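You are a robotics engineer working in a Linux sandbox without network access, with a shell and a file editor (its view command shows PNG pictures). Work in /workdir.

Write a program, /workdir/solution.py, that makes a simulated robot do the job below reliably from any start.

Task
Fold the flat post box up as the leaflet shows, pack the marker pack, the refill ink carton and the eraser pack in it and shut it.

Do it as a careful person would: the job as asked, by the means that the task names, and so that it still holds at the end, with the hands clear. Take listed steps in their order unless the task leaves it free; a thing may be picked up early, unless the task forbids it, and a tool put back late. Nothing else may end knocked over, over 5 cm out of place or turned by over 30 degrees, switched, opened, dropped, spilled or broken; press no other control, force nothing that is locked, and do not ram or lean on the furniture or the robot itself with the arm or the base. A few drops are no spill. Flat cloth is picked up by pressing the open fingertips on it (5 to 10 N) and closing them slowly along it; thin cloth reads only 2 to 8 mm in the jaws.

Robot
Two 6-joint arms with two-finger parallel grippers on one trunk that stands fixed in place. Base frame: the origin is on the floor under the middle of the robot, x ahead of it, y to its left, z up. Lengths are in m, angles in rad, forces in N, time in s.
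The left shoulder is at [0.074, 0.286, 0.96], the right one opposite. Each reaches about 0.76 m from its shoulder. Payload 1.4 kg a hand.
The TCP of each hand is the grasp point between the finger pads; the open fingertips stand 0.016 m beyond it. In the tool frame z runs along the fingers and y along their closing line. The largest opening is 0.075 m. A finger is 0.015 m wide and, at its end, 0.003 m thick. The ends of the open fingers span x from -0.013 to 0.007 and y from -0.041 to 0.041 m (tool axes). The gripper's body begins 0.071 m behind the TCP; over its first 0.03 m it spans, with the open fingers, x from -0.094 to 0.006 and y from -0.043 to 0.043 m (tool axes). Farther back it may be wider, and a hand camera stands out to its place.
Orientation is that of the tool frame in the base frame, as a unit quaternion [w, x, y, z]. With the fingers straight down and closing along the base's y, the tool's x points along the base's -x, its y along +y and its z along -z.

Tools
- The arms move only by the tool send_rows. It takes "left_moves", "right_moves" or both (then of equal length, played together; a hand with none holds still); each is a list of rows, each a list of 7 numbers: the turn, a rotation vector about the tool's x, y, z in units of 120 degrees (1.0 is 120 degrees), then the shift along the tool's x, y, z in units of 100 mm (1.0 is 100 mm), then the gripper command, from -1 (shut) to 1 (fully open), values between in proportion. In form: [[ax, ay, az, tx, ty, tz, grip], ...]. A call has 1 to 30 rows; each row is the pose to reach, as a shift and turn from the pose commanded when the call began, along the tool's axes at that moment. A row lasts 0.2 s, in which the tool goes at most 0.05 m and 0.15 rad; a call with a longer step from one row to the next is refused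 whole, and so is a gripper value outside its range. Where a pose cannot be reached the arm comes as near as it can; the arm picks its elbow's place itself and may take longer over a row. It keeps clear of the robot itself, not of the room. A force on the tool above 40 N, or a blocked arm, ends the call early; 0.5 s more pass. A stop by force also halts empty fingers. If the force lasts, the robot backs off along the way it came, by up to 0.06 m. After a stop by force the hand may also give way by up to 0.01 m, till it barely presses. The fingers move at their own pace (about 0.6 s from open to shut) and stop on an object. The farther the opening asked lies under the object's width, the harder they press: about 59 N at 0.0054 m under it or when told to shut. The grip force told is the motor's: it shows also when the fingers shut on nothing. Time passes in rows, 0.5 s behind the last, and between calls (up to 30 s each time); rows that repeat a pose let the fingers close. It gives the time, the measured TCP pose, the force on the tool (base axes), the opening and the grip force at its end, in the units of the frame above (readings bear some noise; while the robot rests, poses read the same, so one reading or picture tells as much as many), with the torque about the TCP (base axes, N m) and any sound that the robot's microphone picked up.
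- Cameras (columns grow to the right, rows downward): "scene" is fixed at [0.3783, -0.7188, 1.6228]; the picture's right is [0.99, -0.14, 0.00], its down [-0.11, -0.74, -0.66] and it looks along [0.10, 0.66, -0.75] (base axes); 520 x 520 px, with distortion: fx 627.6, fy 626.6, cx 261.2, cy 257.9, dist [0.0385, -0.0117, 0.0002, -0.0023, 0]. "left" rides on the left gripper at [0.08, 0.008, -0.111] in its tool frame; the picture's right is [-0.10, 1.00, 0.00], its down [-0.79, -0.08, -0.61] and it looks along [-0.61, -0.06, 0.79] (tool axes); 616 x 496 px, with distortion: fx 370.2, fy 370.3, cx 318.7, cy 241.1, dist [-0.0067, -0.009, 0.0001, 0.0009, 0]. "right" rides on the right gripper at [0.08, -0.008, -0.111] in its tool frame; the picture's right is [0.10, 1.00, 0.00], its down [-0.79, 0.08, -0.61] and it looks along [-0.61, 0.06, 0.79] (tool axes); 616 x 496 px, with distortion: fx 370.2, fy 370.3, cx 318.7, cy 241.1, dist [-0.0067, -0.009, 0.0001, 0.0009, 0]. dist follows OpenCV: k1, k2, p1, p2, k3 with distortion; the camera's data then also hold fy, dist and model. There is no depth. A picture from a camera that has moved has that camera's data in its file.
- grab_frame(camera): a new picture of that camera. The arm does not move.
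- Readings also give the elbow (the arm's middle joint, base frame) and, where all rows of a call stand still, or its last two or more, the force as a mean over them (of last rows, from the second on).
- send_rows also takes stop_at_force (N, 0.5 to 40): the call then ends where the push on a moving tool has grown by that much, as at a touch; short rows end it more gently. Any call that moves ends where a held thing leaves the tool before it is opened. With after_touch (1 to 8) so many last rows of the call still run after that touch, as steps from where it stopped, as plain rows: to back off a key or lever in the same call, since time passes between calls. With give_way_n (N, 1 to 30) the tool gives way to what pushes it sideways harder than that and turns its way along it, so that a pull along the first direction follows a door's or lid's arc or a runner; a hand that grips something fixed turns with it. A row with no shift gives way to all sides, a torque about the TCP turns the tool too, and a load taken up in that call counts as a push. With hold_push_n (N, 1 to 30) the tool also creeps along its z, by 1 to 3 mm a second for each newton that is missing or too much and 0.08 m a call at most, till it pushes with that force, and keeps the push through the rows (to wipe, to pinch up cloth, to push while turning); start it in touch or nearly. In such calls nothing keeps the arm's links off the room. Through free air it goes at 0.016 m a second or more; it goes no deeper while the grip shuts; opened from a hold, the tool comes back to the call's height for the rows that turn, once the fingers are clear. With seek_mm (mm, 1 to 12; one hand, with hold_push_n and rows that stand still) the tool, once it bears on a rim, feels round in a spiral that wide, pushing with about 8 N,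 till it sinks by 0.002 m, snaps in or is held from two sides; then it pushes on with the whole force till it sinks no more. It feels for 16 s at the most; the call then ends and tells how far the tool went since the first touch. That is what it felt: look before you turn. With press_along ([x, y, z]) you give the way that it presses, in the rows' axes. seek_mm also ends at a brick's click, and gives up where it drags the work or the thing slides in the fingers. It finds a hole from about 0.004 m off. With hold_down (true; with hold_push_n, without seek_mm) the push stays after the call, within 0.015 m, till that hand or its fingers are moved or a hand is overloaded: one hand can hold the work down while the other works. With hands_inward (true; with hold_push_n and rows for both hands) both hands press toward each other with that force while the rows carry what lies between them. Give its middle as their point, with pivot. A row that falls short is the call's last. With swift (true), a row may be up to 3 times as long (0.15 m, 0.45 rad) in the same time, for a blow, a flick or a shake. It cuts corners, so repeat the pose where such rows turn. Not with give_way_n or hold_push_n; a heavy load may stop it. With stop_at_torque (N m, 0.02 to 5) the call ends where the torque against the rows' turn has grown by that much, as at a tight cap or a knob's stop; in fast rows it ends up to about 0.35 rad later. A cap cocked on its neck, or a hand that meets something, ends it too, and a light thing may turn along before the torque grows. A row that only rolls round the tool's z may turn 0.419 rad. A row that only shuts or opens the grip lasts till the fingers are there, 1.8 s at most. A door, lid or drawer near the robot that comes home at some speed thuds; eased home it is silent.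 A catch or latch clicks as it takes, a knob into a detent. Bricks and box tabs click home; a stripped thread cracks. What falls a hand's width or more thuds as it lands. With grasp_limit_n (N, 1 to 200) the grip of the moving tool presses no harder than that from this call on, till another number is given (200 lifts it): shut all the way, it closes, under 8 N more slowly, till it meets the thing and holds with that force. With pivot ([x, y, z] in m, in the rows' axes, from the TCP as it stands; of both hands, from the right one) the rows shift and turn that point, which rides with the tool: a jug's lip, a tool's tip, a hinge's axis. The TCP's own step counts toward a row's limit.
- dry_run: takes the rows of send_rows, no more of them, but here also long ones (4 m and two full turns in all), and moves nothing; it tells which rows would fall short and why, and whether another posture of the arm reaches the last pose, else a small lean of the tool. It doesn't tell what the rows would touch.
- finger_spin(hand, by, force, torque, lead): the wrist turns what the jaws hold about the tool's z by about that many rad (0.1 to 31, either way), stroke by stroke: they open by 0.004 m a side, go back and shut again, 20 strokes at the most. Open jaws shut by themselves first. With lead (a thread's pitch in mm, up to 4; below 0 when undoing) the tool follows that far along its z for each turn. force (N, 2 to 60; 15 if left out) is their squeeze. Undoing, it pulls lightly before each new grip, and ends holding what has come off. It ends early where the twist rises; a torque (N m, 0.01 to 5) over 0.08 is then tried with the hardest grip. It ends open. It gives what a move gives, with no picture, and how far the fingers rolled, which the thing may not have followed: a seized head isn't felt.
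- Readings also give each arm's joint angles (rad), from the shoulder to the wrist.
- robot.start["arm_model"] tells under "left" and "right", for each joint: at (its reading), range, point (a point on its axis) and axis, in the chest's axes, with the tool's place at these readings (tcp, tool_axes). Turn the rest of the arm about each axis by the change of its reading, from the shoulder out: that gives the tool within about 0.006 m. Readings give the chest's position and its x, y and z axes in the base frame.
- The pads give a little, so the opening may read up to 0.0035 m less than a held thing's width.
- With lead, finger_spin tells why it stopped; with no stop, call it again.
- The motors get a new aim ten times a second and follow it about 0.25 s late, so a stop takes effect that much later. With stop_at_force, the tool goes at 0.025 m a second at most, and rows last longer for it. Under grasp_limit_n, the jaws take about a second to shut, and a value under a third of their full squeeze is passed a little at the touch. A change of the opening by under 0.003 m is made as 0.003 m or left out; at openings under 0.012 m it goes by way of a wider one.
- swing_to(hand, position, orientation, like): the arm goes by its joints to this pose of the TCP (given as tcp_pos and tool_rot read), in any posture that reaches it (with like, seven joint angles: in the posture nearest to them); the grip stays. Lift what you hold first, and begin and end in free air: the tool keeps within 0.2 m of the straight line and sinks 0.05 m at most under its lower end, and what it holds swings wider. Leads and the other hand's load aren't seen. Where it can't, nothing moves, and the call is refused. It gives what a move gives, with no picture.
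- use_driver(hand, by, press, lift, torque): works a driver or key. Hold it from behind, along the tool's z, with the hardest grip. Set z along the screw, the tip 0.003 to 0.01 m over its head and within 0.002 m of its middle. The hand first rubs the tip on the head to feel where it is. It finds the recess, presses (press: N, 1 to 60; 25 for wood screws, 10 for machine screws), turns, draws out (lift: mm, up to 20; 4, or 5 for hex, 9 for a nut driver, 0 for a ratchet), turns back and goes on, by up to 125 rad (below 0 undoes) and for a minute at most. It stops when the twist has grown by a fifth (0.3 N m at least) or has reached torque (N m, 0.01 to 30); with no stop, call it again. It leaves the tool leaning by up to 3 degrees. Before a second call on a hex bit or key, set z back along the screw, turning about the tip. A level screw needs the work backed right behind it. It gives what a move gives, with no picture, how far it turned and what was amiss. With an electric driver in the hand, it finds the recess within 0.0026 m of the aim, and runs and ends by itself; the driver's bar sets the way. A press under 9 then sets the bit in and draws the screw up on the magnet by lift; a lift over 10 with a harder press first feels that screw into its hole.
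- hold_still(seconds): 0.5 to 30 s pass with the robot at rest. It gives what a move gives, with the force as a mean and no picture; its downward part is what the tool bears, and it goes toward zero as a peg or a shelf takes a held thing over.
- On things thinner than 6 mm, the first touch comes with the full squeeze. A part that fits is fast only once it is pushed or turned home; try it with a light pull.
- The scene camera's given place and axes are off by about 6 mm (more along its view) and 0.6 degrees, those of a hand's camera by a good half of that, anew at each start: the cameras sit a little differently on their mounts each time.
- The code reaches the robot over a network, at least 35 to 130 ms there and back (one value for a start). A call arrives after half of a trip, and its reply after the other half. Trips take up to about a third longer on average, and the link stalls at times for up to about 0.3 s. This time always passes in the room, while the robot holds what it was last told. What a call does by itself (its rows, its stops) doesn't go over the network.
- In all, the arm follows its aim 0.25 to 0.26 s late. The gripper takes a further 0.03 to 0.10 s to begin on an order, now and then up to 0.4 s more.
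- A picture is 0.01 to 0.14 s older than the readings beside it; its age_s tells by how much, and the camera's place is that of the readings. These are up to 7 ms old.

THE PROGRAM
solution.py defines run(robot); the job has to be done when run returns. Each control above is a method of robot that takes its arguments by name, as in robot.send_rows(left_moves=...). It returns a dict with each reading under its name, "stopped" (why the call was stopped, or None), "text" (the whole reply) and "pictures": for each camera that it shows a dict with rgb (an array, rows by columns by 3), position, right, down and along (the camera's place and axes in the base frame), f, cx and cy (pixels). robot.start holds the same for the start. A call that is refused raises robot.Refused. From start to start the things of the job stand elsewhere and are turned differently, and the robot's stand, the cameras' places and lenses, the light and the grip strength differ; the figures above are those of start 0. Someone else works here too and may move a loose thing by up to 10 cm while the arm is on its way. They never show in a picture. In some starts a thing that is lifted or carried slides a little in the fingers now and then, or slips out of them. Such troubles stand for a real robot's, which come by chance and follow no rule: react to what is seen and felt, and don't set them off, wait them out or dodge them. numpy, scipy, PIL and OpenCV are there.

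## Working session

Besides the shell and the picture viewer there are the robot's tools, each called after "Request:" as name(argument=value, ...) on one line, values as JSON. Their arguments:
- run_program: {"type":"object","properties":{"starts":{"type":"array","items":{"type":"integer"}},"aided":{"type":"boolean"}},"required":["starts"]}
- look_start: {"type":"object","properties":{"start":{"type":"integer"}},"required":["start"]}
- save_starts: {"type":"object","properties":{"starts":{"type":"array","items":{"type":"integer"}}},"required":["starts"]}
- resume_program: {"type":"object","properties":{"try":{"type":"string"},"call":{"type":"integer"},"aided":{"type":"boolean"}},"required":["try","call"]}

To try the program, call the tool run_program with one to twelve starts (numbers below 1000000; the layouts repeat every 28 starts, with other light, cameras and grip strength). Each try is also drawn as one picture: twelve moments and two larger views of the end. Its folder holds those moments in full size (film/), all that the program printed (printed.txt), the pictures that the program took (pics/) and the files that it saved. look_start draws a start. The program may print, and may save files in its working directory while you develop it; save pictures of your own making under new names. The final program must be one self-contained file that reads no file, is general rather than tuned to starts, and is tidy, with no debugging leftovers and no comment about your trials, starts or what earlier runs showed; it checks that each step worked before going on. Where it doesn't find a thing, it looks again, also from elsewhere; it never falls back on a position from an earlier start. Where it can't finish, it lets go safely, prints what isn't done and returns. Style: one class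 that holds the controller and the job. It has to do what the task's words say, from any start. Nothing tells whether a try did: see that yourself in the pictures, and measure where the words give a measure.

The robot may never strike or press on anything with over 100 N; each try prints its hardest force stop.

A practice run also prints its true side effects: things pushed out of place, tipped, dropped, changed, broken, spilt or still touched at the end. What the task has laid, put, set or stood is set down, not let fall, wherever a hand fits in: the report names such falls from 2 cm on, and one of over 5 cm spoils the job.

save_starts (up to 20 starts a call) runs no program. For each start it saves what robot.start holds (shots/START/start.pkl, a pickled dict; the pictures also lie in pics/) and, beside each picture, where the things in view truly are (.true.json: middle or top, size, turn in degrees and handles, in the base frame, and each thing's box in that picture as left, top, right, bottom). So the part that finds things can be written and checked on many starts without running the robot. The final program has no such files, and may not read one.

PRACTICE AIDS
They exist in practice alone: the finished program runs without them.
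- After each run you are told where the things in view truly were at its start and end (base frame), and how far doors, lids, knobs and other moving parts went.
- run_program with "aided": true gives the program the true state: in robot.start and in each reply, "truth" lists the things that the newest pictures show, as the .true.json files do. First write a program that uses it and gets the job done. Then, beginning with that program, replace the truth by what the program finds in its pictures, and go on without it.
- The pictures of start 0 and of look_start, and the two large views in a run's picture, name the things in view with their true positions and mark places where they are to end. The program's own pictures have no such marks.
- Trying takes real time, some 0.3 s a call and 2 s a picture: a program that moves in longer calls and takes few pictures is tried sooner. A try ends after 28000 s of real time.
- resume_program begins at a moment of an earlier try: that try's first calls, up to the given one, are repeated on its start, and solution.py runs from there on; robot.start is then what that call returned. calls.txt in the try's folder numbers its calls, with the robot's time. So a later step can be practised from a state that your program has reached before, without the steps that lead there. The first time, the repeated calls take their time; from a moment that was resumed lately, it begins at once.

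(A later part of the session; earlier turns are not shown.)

```bash
cd /workdir; cat src/b_control.py
```

```text
# Parts of the estimated state. Each arm has six joint offsets, a shift of its base (2), a shift
# of its tool (3) and the sag of its wrist; the scene camera has a shift and a turn.
PLACE, FOLDS = slice(0, 3), slice(3, 17)
ERRORS = {"scene": slice(17, 23), "left": slice(23, 35), "right": slice(35, 47)}
# Places to which the box may be moved, as steps in x, y and heading from where it lies.
STEP, MOST_STEPS = np.array([25, 25, 12]), np.array([12, 16, 16])
ARMS_APART = np.array([-3, 8])  # least gap between the arms as they are and as they are commanded
# How far a detour takes the first joint, the middle ones and the last toward their parked angles.
DETOURS = [(0, 0, 0), (0, 1, 0), (0.4, 0, 0), (0.3, 0.5, 0), (0.5, 0.5, 1), (1, 0, 0)]
VERTICAL, LEVEL = np.array([(0, 0, 1, 0, 0, 0), (1, 1, 0, 0, 0, 0)])
MATCH = 0.4  # the box counts as seen if this share of its edges is found
ARM_DOUBT = [0.7, 1, 1, 3, 3, 3, 7, 5, 1.5, 1.5, 1.5, 1]


class BoxPacker:
    """The controller and the job."""

    def __init__(self, robot):
        self.robot, self.reading = robot, robot.start
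        self.state = np.zeros(47)
        self.state[[ERRORS[hand].stop - 1 for hand in SIDE]] = 1.8
        self.doubt = np.diag(np.r_[[8, 8, 2], [0.3] * 14, [7] * 3, [0.7] * 3, ARM_DOUBT * 2] ** 2)
        self.sent, self.joints, self.effort, self.lag, self.extra, self.settled = ({} for _ in range(6))
        for hand in SIDE:
            self.effort[hand] = np.r_[OPEN, np.zeros(6)]
            self.rebase(hand)
            self.settled[hand] = 4
        self.mount = {h: inv(self.sent[h]) @ told_pose(robot.start["pictures"][h]) for h in SIDE}
        self.mount_error = {hand: np.zeros(3) for hand in SIDE}
        self.mount_shifts = {hand: [] for hand in SIDE}
        self.ground = np.full((*MAP_SIZE, 3), 500.0)
        self.tray, self.goods, self.packed, self.missed = None, {}, set(), set()
        self.picture, self.guesses = None, ()
        self.limp = set(WINGS)  # creases to be worked on whatever they look like
        self.helper, self.hold, self.load, self.clicks = None, None, (), 0
        self.vigour = dict.fromkeys(SIDE, 1.0)  # share of the wanted force that an arm is led by

    # ------------------------------------------------------------ what is known

    @property
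    def box(self):
        return on_table(*self.state[PLACE])

    def angle(self, hinge):
        return self.state[FOLDS][HINGES.index(hinge)]

    def panel(self, name):
        return panel_poses(self.state[FOLDS])[NAMES.index(name)]

    def forget(self, index, value, spread):
        self.doubt[index], self.doubt[:, index] = 0, 0
        self.state[index], self.doubt[index, index] = value, spread ** 2

    def expect(self, hinge, angle=None, spread=15.0):
        """Notes what an action should have done to a hinge."""
        self.forget(FOLDS.start + HINGES.index(hinge), self.angle(hinge) if angle is None else angle,
                    spread)

    def expect_folds(self, spread, **angles):
        """An angle may come with a spread of its own."""
        for hinge, angle in angles.items():
            self.expect(hinge, *np.r_[angle, spread][:2])

    def expect_place(self, spread=8.0, place=None):
        """Notes that the box may have moved."""
        for i, value in enumerate(self.state[PLACE].copy() if place is None else place):
            self.forget(i, value, spread if i < 2 else spread / 2.5)

    def read_joints(self, hand):
        return np.delete(self.reading[hand + "_joint angles"], 2)

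    def opening(self, hand):
        return self.reading[hand + "_gripper_width"] * 1000

    def joint_error(self, hand, q, errors):
        T, J = forward(hand, q)
        weight = np.r_[-UP, np.cross(T[:3, :3] @ [-30, 0, -110], -UP)] @ J / 400
        return np.radians(errors[:6] + errors[11] * weight * [0, 0, 0, 1, 1, 0])

    def true_pose(self, hand, q, errors=None):
        """Where the tool really is when the motors read q."""
        errors = self.state[ERRORS[hand]] if errors is None else errors
        T = forward(hand, q + self.joint_error(hand, q, errors))[0]
        return pose(p=(*errors[6:8], 0)) @ T @ pose(p=errors[8:11])

    def motor_angles(self, hand, T):
        errors = self.state[ERRORS[hand]]
        q = solve(hand, pose(p=(*-errors[6:8], 0)) @ T @ pose(p=-errors[8:11]))[0]
        return q - self.joint_error(hand, q, errors)

    def tool(self, hand):
        """Measured pose of the tool in the box frame."""
        return inv(self.box) @ self.true_pose(hand, self.read_joints(hand))

    # ------------------------------------------------------------ moving

    def rebase(self, hand):
        """The robot has taken the pose at which it stopped for its command."""
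        self.joints[hand], self.lag[hand], self.extra[hand] = self.read_joints(hand), np.zeros(6), np.zeros(6)
        self.sent[hand], self.settled[hand] = forward(hand, self.joints[hand])[0], 0
        self.effort[hand] = np.r_[self.effort[hand][0], np.zeros(6)]

    def settle(self, hand):
        """Learns from where a free arm has come to rest what its command and its friction are."""
        q, lead = self.read_joints(hand), self.lag[hand] * DEAD_BAND - DROOP
        self.settled[hand] = 1 if np.abs(q - self.joints[hand]).max() > 0.05 else self.settled[hand] + 1
        self.sent[hand] = blend(self.sent[hand], forward(hand, q + lead)[0], 1 / min(self.settled[hand], 4))
        self.lag[hand] = np.clip((solve(hand, self.sent[hand])[0] + DROOP - q) / DEAD_BAND, -1, 1)
        self.joints[hand], self.extra[hand] = q, np.zeros(6)

    def send(self, steps):
        """One call of rows, from lists of (commanded pose, joint angles, effort)."""
        rows = {}
        for hand, plan in steps.items():
            changes = [(inv(self.sent[hand]) @ T, effort[0]) for T, _, effort in plan]
            rows[hand + "_moves"] = [np.r_[turn_of(T) / 120, T[:3, 3] / 100, np.clip(2 * opening / OPEN - 1, -1, 1)].tolist()
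                                     for T, opening in changes]
        try:
            self.reading = self.robot.send_rows(**rows)
        except self.robot.Refused as refusal:
            self.log("REFUSED", str(refusal)[:150])
            for hand in steps:
                self.joints[hand] = self.read_joints(hand)
            return False
        self.clicks += str(self.reading.get("heard")).count("click")
        short = re.search(r"out of reach\D*(\d+)", self.reading["text"])
        for hand in SIDE:
            if self.reading["stopped"] and not short:
                self.rebase(hand)
            elif hand in steps and (not short or int(short[1]) > 1):
                self.sent[hand], self.joints[hand], self.effort[hand] = steps[hand][int(short[1]) - 2 if short else -1]
        return not (short or self.reading["stopped"])

    def limit_grip(self, hand, force=200):
        row = [0] * 6 + [min(2 * self.effort[hand][0] / OPEN - 1, 1)]
        self.reading = self.robot.send_rows(**{hand + "_moves": [row]}, grasp_limit_n=force)

    def play(self, tracks, tries=4):
        """Sends lists of (joint angles, effort), leading the soft joints by what friction and the
        wanted force take. Returns whether the robot got through them."""
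        steps, origins = {hand: [] for hand in tracks}, []
        for i in range(min(map(len, tracks.values()))):
            goals, parts = {}, 1
            for hand, track in tracks.items():
                q, effort = track[i]
                self.lag[hand] = np.clip(self.lag[hand] + (q - self.joints[hand]) / 0.004, -1, 1)
                lead = self.lag[hand] * DEAD_BAND - DROOP
                lead += self.vigour[hand] * effort[1:] @ forward(hand, q)[1] / STIFFNESS
                lead += self.extra[hand] * min(np.linalg.norm(effort[1:4]) / 3.5, 1)
                self.joints[hand], self.effort[hand] = q, effort
                before = steps[hand][-1][0] if steps[hand] else self.sent[hand]
                goals[hand] = before, forward(hand, np.clip(q + lead, LOWEST, HIGHEST))[0]
                change = inv(before) @ goals[hand][1]
                parts = max(parts, np.linalg.norm(change[:3, 3]) / 48, np.linalg.norm(turn_of(change)) / 8.3)
            origins += [i] * int(np.ceil(parts))
            for hand, (before, goal) in goals.items():
                steps[hand] += [(blend(before, goal, f), self.joints[hand], self.effort[hand])
                                for f in np.linspace(0, 1, int(np.ceil(parts)) + 1)[1:]]
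        for i in range(0, len(origins), 30):
            if not self.send({hand: plan[i:i + 30] for hand, plan in steps.items()}):
                # It goes on if a panel gave way between the fingers or the holding hand was blocked. A holding
                # hand that would have to be led into the robot's body presses less.
                row = re.search(rf"row (\d+) (.*left the tool|.{self.helper} hand.*blocked)", self.reading["text"])
                short = re.search(rf"{self.helper} hand out of reach\D*(\d+).*robot's body", self.reading["text"])
                if short and self.vigour[self.helper] > 0.6:
                    row, self.vigour[self.helper] = short, 0.85 * self.vigour[self.helper]
                return bool(row and tries) and self.play(
                    {hand: track[origins[i + int(row[1]) - 1]:] for hand, track in tracks.items()}, tries - 1)
        return True

    def move(self, paths, step=12.0, frame=None):
        """Takes hands through waypoints in straight lines; the frame is the box's unless given."""
        frame = self.box if frame is None else frame
        now = {hand: (self.true_pose(hand, self.joints[hand]), self.effort[hand]) for hand in paths}
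        tracks = {hand: [] for hand in paths}
        for i in range(max(map(len, paths.values()))):
            goals, parts = {}, 1
            for hand, path in paths.items():
                T, effort = path[min(i, len(path) - 1)]
                goals[hand] = frame @ T, np.r_[effort[0], (effort[1:].reshape(2, 3) @ frame[:3, :3].T).ravel()]
                change, more = inv(now[hand][0]) @ goals[hand][0], goals[hand][1] - now[hand][1]
                parts = max(parts, np.linalg.norm(change[:3, 3]) / step, np.linalg.norm(more[1:4]) * 3 / step,
                            np.linalg.norm(turn_of(change)) / min(6, step / 2), abs(more[0]) / 20)
            for hand, (T, effort) in goals.items():
                start, before = now[hand]
                tracks[hand] += [(self.motor_angles(hand, blend(start, T, f)), before + (effort - before) * f)
                                 for f in np.linspace(0, 1, int(np.ceil(parts)) + 1)[1:]]
            now = goals
        return self.play(tracks)

    def insist(self, hand, times=1, most=75.0, axes=1):
        """Leads an arm that pushes and is held back by as much more as it lacks on these axes, up to a limit."""
        q = self.joints[hand]
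        J = forward(hand, q)[1]
        for _ in range(times):
            lack = axes * (J @ (q - self.read_joints(hand)))
            if np.linalg.norm(lack[:3]) < 3:
                break
            extra = self.extra[hand] + np.linalg.solve(J, lack)
            self.extra[hand] = extra * min(1, most / np.linalg.norm(J[:3] @ extra))
            if not self.play({hand: [(q, self.effort[hand])]}):
                return False
        return True

    def room(self, points):
        """Distances from the table's front edge, from anything on it or the robot's stand, and from tall things."""
        cell = np.clip((points[..., :2] - MAP_CORNER) / CELL + 0.5, 0, np.array(MAP_SIZE) - 1).astype(int)
        return np.moveaxis(self.ground[cell[..., 0], cell[..., 1]], -1, 0)

    def clearance(self, balls):
        """Distance from the table and what stands about."""
        radius, height = balls[..., 3], balls[..., 2] - TABLE
        _, low, tall = self.room(balls)
        table = height + np.where(np.arange(radius.shape[-1]) < 2 * len(FINGER_BALLS), 100, 10)
        return (np.min([table, tall + height / 5, np.hypot(low, np.maximum(height - 25, 0))], 0) - radius).min(-1)

    def box_balls(self, box):
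        rows = EDGES[::4]
        poses = box @ panel_poses(self.state[FOLDS])[rows[:, 0].astype(int)]
        return np.einsum("nij,nj->ni", poses, np.c_[rows[:, 1:3], np.ones((len(rows), 2))])

    def raised(self, hand, T, height):
        """The pose at that height, pointing outward as far as the wrist needs it."""
        axis = np.cross(unit(np.r_[from_base(hand, T[:, 3]), 0]), UP)
        poses = np.array([pose(rot(axis, tilt) @ T[:3, :3], (*T[:2, 3], height)) for tilt in range(0, 70, 10)])
        return poses[np.argmax(np.minimum(solve(hand, poses)[1], min(0.15, solve(hand, T)[1])))]

    def route(self, hand, goal, opening):
        """Poses that lead to the goal, and by how much they come nearer to things than they should."""
        start, other = self.true_pose(hand, self.joints[hand]), OTHER[hand]
        shift = np.r_[self.state[ERRORS[hand]][6:8], 0, 0]
        other_arm = np.vstack([arm_balls(other, self.true_pose(other, self.joints[other]), self.effort[other][0])[1],
                               arm_balls(other, self.sent[other], self.effort[other][0])[1] + shift + (0, 0, 0, 8)])
        box, best = self.box_balls(self.box), (None, np.inf)
        for detour, height in product(DETOURS, (0, 90, 140, 200, 270)):
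            ends = [start, goal]
            if height:
                ends = [self.raised(hand, T, max(T[2, 3], TABLE + height)) for T in ends]
            stops = [solve(hand, T)[0] for T in ends]
            if any(detour):
                stops[1:1] = [q + (PARKED - q) * np.repeat(detour, (1, 4, 1)) for q in stops]
            poses = [blend(start, ends[0], f) for f in np.linspace(0, 1, int(ends[0][2, 3] - start[2, 3] + 69) // 35)]
            for a, b in zip(stops, stops[1:]):
                poses += [forward(hand, q)[0] for q in np.linspace(a, b, int(np.abs(b - a).max() / 0.1) + 2)[1:]]
            poses += [blend(ends[1], goal, f) for f in np.linspace(0, 1, int(ends[1][2, 3] - goal[2, 3]) // 35 + 2)[1:]]
            margin, balls = arm_balls(hand, np.array(poses), opening)
            room = np.array([self.clearance(balls), off_body(balls - shift), gap(balls, other_arm) - 10,
                             gap(balls, box), margin * 300 + 15])
            lack = (np.minimum(room[:, [0, -1]].min(1), 15)[:, None] - room).max()
            if lack < best[1]:
                best = poses, lack
            if lack < 1:
                break
        return best

    def travel(self, hand, waypoint, frame=None):
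        """Goes to a waypoint through free air. Returns whether the hand got there."""
        goal, opening = (self.box if frame is None else frame) @ waypoint[0], waypoint[1][0]
        before = self.effort[hand][0]
        poses, lack = self.route(hand, goal, max(opening, before))
        if (lack > 5 and not self.hold and frame is not None
                and self.route(OTHER[hand], forward(OTHER[hand], PARKED)[0], OPEN)[1] < 5):
            self.park(OTHER[hand])
            poses, lack = self.route(hand, goal, max(opening, before))
        if lack > 15:
            self.log("NO WAY", hand, round(lack))
            return False
        poses[-1:] = [blend(poses[-2], goal, f) for f in (0.55, 0.85, 1)]
        arrived = self.play({hand: [(self.motor_angles(hand, T), np.r_[opening if i else before, np.zeros(6)])
                                    for i, T in enumerate(poses[1:])]})
        self.settle(hand)
        return arrived

    def park(self, hand):
        if np.abs(self.joints[hand] - PARKED).max() > 0.15:
            self.travel(hand, (forward(hand, PARKED)[0], [OPEN]), np.eye(4))

    def set_jaws(self, hand, *openings):
        self.play({hand: [(self.joints[hand], np.r_[opening, self.effort[hand][1:]]) for opening in np.repeat(openings, 2)]})
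```

```bash
cd /workdir; cat src/c_vision.py
```

```text
    # ------------------------------------------------------------ seeing the box

    def grab(self, camera):
        picture = dict(self.robot.grab_frame(camera=camera)["pictures"][camera], camera=camera)
        if camera in SIDE:
            picture["joints"] = solve(camera, told_pose(picture) @ inv(self.mount[camera]))[0]
            picture["opening"] = self.opening(camera)
            if picture["opening"] > 25 and len(self.mount_shifts[camera]) < 7 and not len(self.load):
                self.mount_shifts[camera].append(self.measure_mount(picture))
                self.mount_error[camera] = np.median(self.mount_shifts[camera], 0)
        return dict(picture, shown=self.unhidden(picture, self.camera_pose(picture)))

    def camera_pose(self, picture, errors=None):
        camera = picture["camera"]
        errors = self.state[ERRORS[camera]] if errors is None else errors
        if camera not in SIDE:
            return told_pose(picture) @ pose(rot(errors[3:]), errors[:3])
        return (self.true_pose(camera, picture["joints"], errors) @ pose(p=self.mount_error[camera])
                @ self.mount[camera])

    def measure_mount(self, picture):
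        """How far a hand's camera sits off its told place, from the outline of the fingers."""
        points, along = [], []
        for s in (-1, 1):
            for a, b, count in zip(FINGER, FINGER[1:], (10, 5, 2, 10, 8)):
                points += list((np.linspace(a, b, count + 2)[1:-1] + V * picture["opening"] / 2) * [1, s, 1])
                along += [unit(b - a) * [s, 1, s]] * count
        points, mount, shift = np.array(points), self.mount[picture["camera"]], np.zeros(3)
        red = cv2.GaussianBlur(picture["rgb"][..., 0].astype("f4"), (0, 0), 0.7)
        for reach in (24, 16, 10, 6, 4, 3, 2):
            pixels, normals = edge_normals(picture, mount, points - shift, np.array(along))
            offsets = np.arange(-reach - 1, reach + 1.01, 0.25)
            profile = sample(red, pixels[:, None] + offsets[:, None] * normals[:, None])
            found = pixels + normals * offsets[4:-4][(profile[:, 8:] - profile[:, :-8]).argmax(1), None]
            shift = least_squares(lambda d: dot(project(picture, mount, points - d) - found, normals),
                                  shift, loss="soft_l1", f_scale=reach / 6).x
        return shift

    def unhidden(self, picture, camera):
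        """Mask of the pixels that the arms don't cover."""
        mask = np.ones(picture["rgb"].shape[:2], "u1")
        for hand in SIDE:
            if hand == picture["camera"]:
                mount = pose(p=self.mount_error[hand]) @ self.mount[hand]
                finger = np.vstack([(-60, 0, -60), FINGER, (TOE, 25, -56), (-40, 25, -60)]) + V * picture["opening"] / 2
                body = [(-1, -62, -61), (-1, 62, -61), (-1, 62, -120), (-1, -62, -120)]
                for outline in (finger, finger * [1, -1, 1], body, *self.load):
                    cv2.fillPoly(mask, [project(picture, mount, outline).astype("i4")], 0)
                continue
            balls = arm_balls(hand, self.box @ self.tool(hand), self.opening(hand))[1]
            balls = np.vstack([balls, np.linspace(balls[-3], 2 * balls[-1] - balls[-3], 7)])  # down the upper arm
            for ball, pixel in zip(balls, project(picture, camera, balls[:, :3])):
                if np.abs(pixel).max() < 1500:
                    radius = 1.1 * ball[3] * picture["f"] / max(apply(inv(camera), ball[:3])[2], 20)
                    cv2.circle(mask, (int(pixel[0]), int(pixel[1])), int(radius), 0, -1)
        return cv2.erode(mask, np.ones((7, 7), "u1"))

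    def features(self, picture, camera):
        """Per pixel: brightness, two tints, likeness to the card, and whether it is unhidden."""
        r, g, b = cv2.split(cv2.GaussianBlur(picture["rgb"].astype("f4"), (0, 0), 0.7))
        mask = picture["shown"].astype("f4")
        layers = np.dstack([g, (g - r) / (g + r + 30), (b - g) / (b + g + 30), mask])
        poses = self.box @ panel_poses(self.state[FOLDS])[EDGES[:, 0].astype(int)]
        faces = np.einsum("nij,nj->ni", poses[:, :3], np.c_[EDGES[:, 1:3] - 20 * EDGES[:, 3:5], np.ones((len(EDGES), 2))])
        seen = sample(layers, project(picture, camera, faces)[None])[0]
        seen = seen[(seen[:, 3] > 0.99) & (seen[:, 0] > 25) & (seen[:, 0] < 245)]
        if len(seen) < 20:
            return None
        card = np.median(seen[seen[:, 1] >= np.percentile(seen[:, 1], 30)], 0)
        layers = (layers[..., :3] - card[:3]) / [card[0], 0.17, 0.33]
        like = np.exp(-0.5 * (layers[..., 1] / 0.2) ** 2 - 0.5 * (layers[..., 2] / 0.25) ** 2)
        like *= np.clip((layers[..., 0] + 0.7) / 0.2, 0, 1)
        return np.dstack([layers, like, mask]).astype("f4")

    def rough_fit(self, picture, camera, features):
        """Searches the place of the box, then hinge after hinge, as far as they are in doubt."""
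        shrink = 2 if picture["camera"] in SIDE else 1
        small = cv2.resize(features, None, fx=1 / shrink, fy=1 / shrink, interpolation=cv2.INTER_AREA)
        grid = np.dstack(np.meshgrid(np.arange(small.shape[1]), np.arange(small.shape[0])))
        votes = []
        for angle in np.arange(16) * np.pi / 8:
            normal = np.array([np.cos(angle), np.sin(angle)])
            strength = edge_strength(sample(small, grid - normal), sample(small, grid + normal))
            strength = np.minimum(strength / 0.25, 1) ** 2 * sample(small[..., 3], grid - 2 * normal)
            strength = np.mean([sample(strength.astype("f4"), grid + k * normal[::-1] * [1, -1])
                                for k in (-4, -2, 0, 2, 4)], 0)
            votes.append(cv2.blur(cv2.dilate(strength, np.ones((3, 3), "u1")), (3, 3)) - 0.25 * small[..., 4])
        votes = np.pad(votes, ((0, 0), (1, 1), (1, 1)))

        def score(points, along, outward):
            pixels = project(picture, camera, points)
            normals = (project(picture, camera, points + along) - pixels)[..., ::-1] * [1, -1]
            normals *= np.sign(dot(project(picture, camera, points + outward) - pixels, normals))[..., None]
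            way = np.round(np.arctan2(normals[..., 1], normals[..., 0]) * 8 / np.pi).astype(int) % 16
            cell = np.clip((pixels + 0.5) // shrink + 1, 0, np.array(votes.shape[:0:-1]) - 1).astype(int)
            return votes[way, cell[..., 1], cell[..., 0]].sum(-1)

        def known_cuts():
            *edges, panel = visible_cuts(on_table(*guess[PLACE]) @ panel_poses(guess[FOLDS]), camera[:3, 3])
            return [values[~CARRIED[panel][:, unsure].any(1)] for values in edges]

        guess, spread = self.state[:FOLDS.stop].copy(), np.sqrt(np.diag(self.doubt))
        unsure = spread[FOLDS] > 4
        if spread[:2].max() > 3:
            points, along, outward = known_cuts()
            steps = np.arange(-2.5 * spread[0], 2.5 * spread[0] + 1, max(2.5, spread[0] / 8))
            shifts = np.array([(x, y, 0) for x in steps for y in steps])
            best, start = -np.inf, guess[PLACE].copy()
            for turn in np.arange(-2.5 * spread[2], 2.5 * spread[2] + 0.5, max(1.3, spread[2] / 6)):
                T = about(self.box[:3, 3], UP, turn)
                total = 2 * score(apply(T, points[::2]) + shifts[:, None], along[::2] @ T[:3, :3].T, outward[::2] @ T[:3, :3].T)
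                total -= dot(shifts, shifts) / spread[0] ** 2 + (turn / spread[2]) ** 2
                if total.max() > best:
                    best, guess[PLACE] = total.max(), start + shifts[total.argmax()] + UP * turn
        for k in np.flatnonzero(unsure):
            i, unsure[k] = FOLDS.start + k, False
            angles = self.state[i] + np.arange(-3 * spread[i], 3 * spread[i] + 1, 1.5 if CARRIED[:, k].sum() > 3 else 2.5)
            totals = []
            for guess[i] in angles:
                totals.append(score(*known_cuts()) - 0.3 * ((guess[i] - self.state[i]) / spread[i]) ** 2)
            guess[i] = angles[np.argmax(totals)]
        return guess

    def fit(self, picture):
        """Updates the state from the cut edges in a picture. Returns how well each point on them matches."""
        start, errors = self.camera_pose(picture), ERRORS[picture["camera"]]
        features = self.features(picture, start)
        if features is None:
            return np.zeros(1)
        # The fit works on the box's state and a small motion of the camera.
        link = np.vstack([np.eye(FOLDS.stop, len(self.state)), np.zeros((6, len(self.state)))])
        for i, nudge in enumerate(np.eye(errors.stop - errors.start) * 0.1):
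            change = inv(start) @ self.camera_pose(picture, self.state[errors] + nudge)
            link[-6:, errors.start + i] = np.r_[change[:3, 3], turn_of(change)] / 0.1
        noise = np.r_[[1e-4] * FOLDS.stop, np.array([0.5] * 3 + [0.02] * 3) * (1 if "joints" in picture else 0.02)]
        prior = link @ self.doubt @ link.T + np.diag(noise)
        stiffness = np.linalg.inv(prior)
        delta = np.r_[self.rough_fit(picture, start, features) - self.state[:FOLDS.stop], np.zeros(6)]
        for width in (20, 12, 7, 4, 2.5, 1.5, 1, 1)[0 if np.trace(prior[-3:, -3:]) > 4 else 3:]:
            now, camera = self.state[:FOLDS.stop] + delta[:-6], start @ pose(rot(delta[-3:]), delta[-6:-3])
            poses = on_table(*now[PLACE]) @ panel_poses(now[FOLDS])
            edges = visible_cuts(poses, camera[:3, 3])
            shown = sample(features[..., 4], project(picture, camera, edges[0])[None])[0] > 0.99
            if shown.sum() < 30:
                return np.zeros(1)
            points, along, outward, panel = (values[shown] for values in edges)
            pixels, normals = edge_normals(picture, camera, points, along)
            normals *= np.sign(dot(project(picture, camera, points + outward) - pixels, normals))[:, None]
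            offsets = np.arange(-2 * width - 5, 2 * width + 5.01, 0.5)
            profile = np.mean([sample(features, project(picture, camera, points + k * along)[:, None]
                                      + offsets[:, None] * normals[:, None]) for k in (-1.5, 0, 1.5)], 0)
            strength = edge_strength(profile[:, 3:-7], profile[:, 7:-3])
            peaks = (strength[:, 1:-1] >= strength[:, :-2]) & (strength[:, 1:-1] > strength[:, 2:])
            peaks = peaks * np.minimum(strength[:, 1:-1] / 0.15, 1) ** 2 * profile[:, :-12, 3]
            slope = np.stack([dot(project(picture, camera, points + 0.1 * e) - pixels, normals) / 0.1
                              for e in np.eye(3)], 1)
            pivots = [(poses[0, :3, 3], UP)]
            pivots += [(apply(T, PANELS[h][1]), T[:3, :3] @ PANELS[h][2]) for h, T in zip(HINGES, poses[1:])]
            pivots += [(camera[:3, 3], -axis) for axis in camera[:3, :3].T]
            turns = np.radians([dot(slope, np.cross(axis, points - origin)) for origin, axis in pivots]).T
            J = np.c_[slope[:, :2], turns[:, 0], turns[:, 1:-3] * CARRIED[panel], -slope @ camera[:3, :3], turns[:, -3:]]
            variance = width ** 2 + 0.3 * dot(slope, slope)
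            change = np.zeros_like(delta)
            for _ in range(4):
                weights = peaks * np.exp(-0.5 * (offsets[6:-6] - (J @ change)[:, None]) ** 2 / variance[:, None])
                misses = weights @ offsets[6:-6] / (weights.sum(1) + 1e-9)
                match = weights.sum(1) / (weights.sum(1) + 0.15)
                share = np.bincount(panel, match, len(NAMES)) / (np.bincount(panel, None, len(NAMES)) + 2)
                pull = J.T * (match * (share[panel] > 0.3) / variance / 4)
                change = np.linalg.solve(pull @ J + stiffness, pull @ misses - stiffness @ delta)
            delta += change
        if match.mean() < MATCH:
            return np.zeros(1)
        gain = self.doubt @ link.T @ stiffness
        self.state += gain @ delta
        self.doubt -= gain @ (prior - np.linalg.inv(pull @ J + stiffness)) @ gain.T
        self.doubt = (self.doubt + self.doubt.T) / 2
        return match

    def look(self, camera, *guesses, earlier=()):
        """Fits the box to a new picture, from whichever guess at its hinges suits that and the earlier ones
        best, and searches farther round if none suits well. Returns the share of the edges found, or 0."""
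        self.picture = self.grab(camera)
        pictures, before = [self.picture, *earlier], (self.state, self.doubt)

        def attempt(guess, order, moved=False):
            self.state, self.doubt = map(np.copy, before)
            self.expect_folds(13, **guess)
            if moved:
                self.expect_place(42)
            matches = {i: self.fit(pictures[i]) for i in order}
            score = sum((match - MATCH).sum() for match in matches.values())
            score = (0.6 * score - 8 if moved else score) - 1.5 * (guess in guesses[1:])
            return score, matches[0].mean(), guess, self.state, self.doubt

        best = max(starmap(attempt, product(guesses or [{}], permutations(range(len(pictures))))), key=itemgetter(0))
        if best[1] < 0.6:
            best = max(best, attempt(best[2], [0], True), key=itemgetter(0))
        _, match, _, self.state, self.doubt = best
        self.match = match
        return match

    def peer(self, hand, point):
        """Brings a hand's camera over a point on the table."""
        out = from_base(hand, point)
        T = pose(stance(bearing(out)), (*point[:2] - out + unit(out) * np.clip(np.hypot(*out) - 70, 240, 430), 0))
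        self.park(OTHER[hand])
        self.travel(hand, (self.raised(hand, T, TABLE + 190), [OPEN]), np.eye(4))

    def refind(self, *guesses):
        """Looks for the box with the arms out of the way, and then from above."""
        self.hands_off()
        for hand in SIDE:
            self.park(hand)
        self.expect_place()
        guesses = guesses or ({}, *self.guesses)
        seen = [self.picture] if self.look("scene", *guesses) else []
        for i, hand in enumerate(sorted(SIDE, key=lambda hand: -SIDE[hand] * self.box[1, 3])):
            self.peer(hand, self.box[:3, 3])
            if any(guesses):
                self.expect_place()
            if self.look(hand, *guesses, earlier=seen[i:] * any(guesses)):
                return
        if not seen:
            raise RuntimeError("lost sight of the box")

    def inspect(self, hand, panel, *guesses):
        """Looks at what a step has made of a panel's hinges; from elsewhere too if that stays in doubt."""
        hinges, self.guesses = CARRIED[NAMES.index(panel)], list(filter(None, guesses))
        self.expect_place()
        for camera in (hand, "scene"):
            if self.look(camera, *guesses) > 0.55 and hinges @ self.doubt[FOLDS, FOLDS] @ hinges < 36:
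                return
        self.refind(*guesses)

    # ------------------------------------------------------------ seeing the table and the goods

    def top_view(self, pictures, height=0):
        """Colours of the map's cells, each from the scene picture in which the arms are farthest from
        it or else from a hand's, and whether they are seen at all."""
        views, rooms = [], []
        for picture in pictures:
            pixels = project(picture, self.camera_pose(picture), MAP + height * UP)
            views.append(sample(cv2.GaussianBlur(picture["rgb"].astype("f4"), (0, 0), 1.0), pixels))
            room = sample(np.pad(distance_transform_edt(picture["shown"])[4:-4, 4:-4], 4).astype("f4"), pixels)
            rooms.append(np.minimum(room, 9.5) if picture["camera"] in SIDE else room)
        return np.choose(np.argmax(rooms, 0)[..., None], views), np.max(rooms, 0) > 9

    def card_seen(self, picture):
        """Where the map shows card (1) or something else (-1). Card is warm in colour like the table, but less red."""
        view, seen = self.top_view([picture])
        r, g, b = cv2.split(view)
        warm, green = seen & (r > 1.08 * b + 4), (g - r) / (g + r + 10)
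        if warm.sum() < 500:
            return np.zeros(MAP_SIZE)
        return 2 * warm * np.clip((green - np.percentile(green[warm], 30)) / 0.06, 0, 1) - seen

    def find_blank(self, pictures):
        """Lays the blank either way round on its patch of colour, and fits it to the edges in the last
        three pictures. Returns whether it fits."""
        evidence, outlines = sum(map(self.card_seen, pictures)), [panel[3] for panel in PANELS.values()]
        first, before = best_place(evidence, outlines, range(-180, 180, 4)), (self.state, self.doubt)
        for place in (first, best_place(evidence, outlines, first[2] + np.arange(160, 201, 4))):
            self.state, self.doubt = map(np.copy, before)
            self.expect_place(14, place)
            if sum((self.fit(picture) - MATCH).sum() for picture in pictures[-3:]) > 150:
                return True
        self.state, self.doubt = before
        return False

    def map_table(self, scenes, pictures):
        """Finds the table's front edge and the tray; whatever else is not bare wood may be tall."""
        (view, _), (_, seen) = self.top_view(pictures), self.top_view(scenes)
        blank = stamp([panel[3] for panel in PANELS.values()], self.state[PLACE]) > 0
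        card = np.median(view[blank & seen], 0)
        warm = wooden(view, card)
        edge = MAP[..., 0] - MAP[np.argmax((warm & seen).sum(1) > 0.6 * seen.sum(1) + 10), 0, 0]
        view, shown = self.top_view(pictures, TRAY[2])
        wood = wooden(view, card)
        felt = ~wood & (edge > 0) & (view[..., 1] > 1.15 * view[..., 0]) & (view[..., 1] < card[1])
        goods = sum(painted(view, name) for name in GOODS)
        first = best_place(shown * (felt + 2 * goods - 0.5 * wood), [rectangle(*FELT)], range(0, 180, 6))
        near = np.linalg.norm(MAP[..., :2] - first[:2], axis=-1) < 200
        self.tray = best_place(shown * near * (felt * (goods == 0) - 1.0 * wood), [rectangle(*FELT)], first[2] + np.arange(-9, 10, 1.5))
        tray = distance_from(stamp([rectangle(*TRAY)], self.tray) > 0)
        other = binary_fill_holes(seen & ~warm & ~blank & (edge > 40) & (tray > 40))
        tall = distance_from(binary_opening(other, iterations=4))
        self.ground = np.dstack([edge, np.min([tray, tall, MAP[..., 0] - PLATFORM[:, 0].sum()], 0), tall])

    def survey(self):
        """Looks at the table with the arms in several postures, and finds the blank and the free room."""
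        scenes = []
        for swings in ((-0.85, -0.3, 0.3), (0.5, -0.55), (-1.1, 0.0)):
            for swing in swings:
                for hand in SIDE:
                    self.travel(hand, (forward(hand, np.r_[swing, PARKED[1:]])[0], [OPEN]), np.eye(4))
                scenes.append(self.grab("scene"))
            pictures = scenes + [self.grab(hand) for hand in SIDE]
            if self.find_blank(pictures):
                return self.map_table(scenes, pictures)
        raise RuntimeError("could not find the flat box")

    def lying(self, places):
        """Frames under goods that lie at these places: on the tray, or else on the card or the table."""
        T = on_table(*np.transpose(places))
        on_tray = (np.abs(apply(inv(on_table(*self.tray)), T[..., :3, 3])) < np.array(TRAY) / 2 + 15).all(-1)
        T[..., 2, 3] += TRAY[2] if on_tray.mean() > 0.5 else CARD
        return T

    def spot(self, name, picture):
        """Fits one of the goods to the pixels that look like it. Returns whether it was seen."""
        camera, evidence = self.camera_pose(picture), likeness(picture, name)
        edge, _, tall = self.room(MAP)
        paint = sample((evidence > 0.9).astype("f4"), project(picture, camera, MAP + 18 * UP))
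        heat = cv2.GaussianBlur(paint * (edge > 0) * (tall > 0), (0, 0), 5)
        if heat.max() < 0.07:
            return False
        place = np.r_[MAP[np.unravel_index(heat.argmax(), MAP_SIZE)][:2], 0]
        for reach, turn, count in ((GOODS[name][0] / 4, 90, 19), (12, 15, 7), (6, 7, 7), (3, 3, 7), (1.5, 1.5, 7)):
            steps = np.linspace(-reach, reach, 7)
            places = place + np.array(list(product(steps, steps, np.linspace(-turn, turn, count))))
            corners = np.einsum("nij,kj->nki", self.lying(places)[:, :3], np.c_[CORNERS * GOODS[name], np.ones(8)])
            total, _ = coverage(evidence, project(picture, camera, corners))
            place = places[total.argmax()]
        visible, area = coverage(picture["shown"], project(picture, camera, corners[[total.argmax()]]))
        if total.max() < 0.24 * max(visible[0], area[0] / 2):
            return False
        self.goods[name] = place
        return True

    def seek(self, name):
        """Looks for one of the goods over the tray, round the box and all over the table."""
        for point in (self.goods.get(name, self.tray), self.box[:3, 3], self.tray):
            for hand in sorted(SIDE, key=lambda hand: -SIDE[hand] * point[1]):
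                self.peer(hand, point)
                if self.spot(name, self.grab(hand)) or self.spot(name, self.grab("scene")):
                    return
        raise RuntimeError("could not find the " + name)

    def off_grasp(self, name, hand, grasp):
        """How far one of the goods sits off its planned pose between the jaws, along the tool's axes."""
        picture, camera = self.grab(hand), pose(p=self.mount_error[hand]) @ self.mount[hand]
        shifts = np.array(list(product(range(-24, 25, 2), [0], range(-14, 7, 2)))) @ grasp[:3, :3].T
        corners = apply(grasp, CORNERS * GOODS[name]) + shifts[:, None]
        total, area = coverage(likeness(picture, name), project(picture, camera, corners))
        return shifts[total.argmax()] * (total.max() > 0.3 * area[total.argmax()])
```

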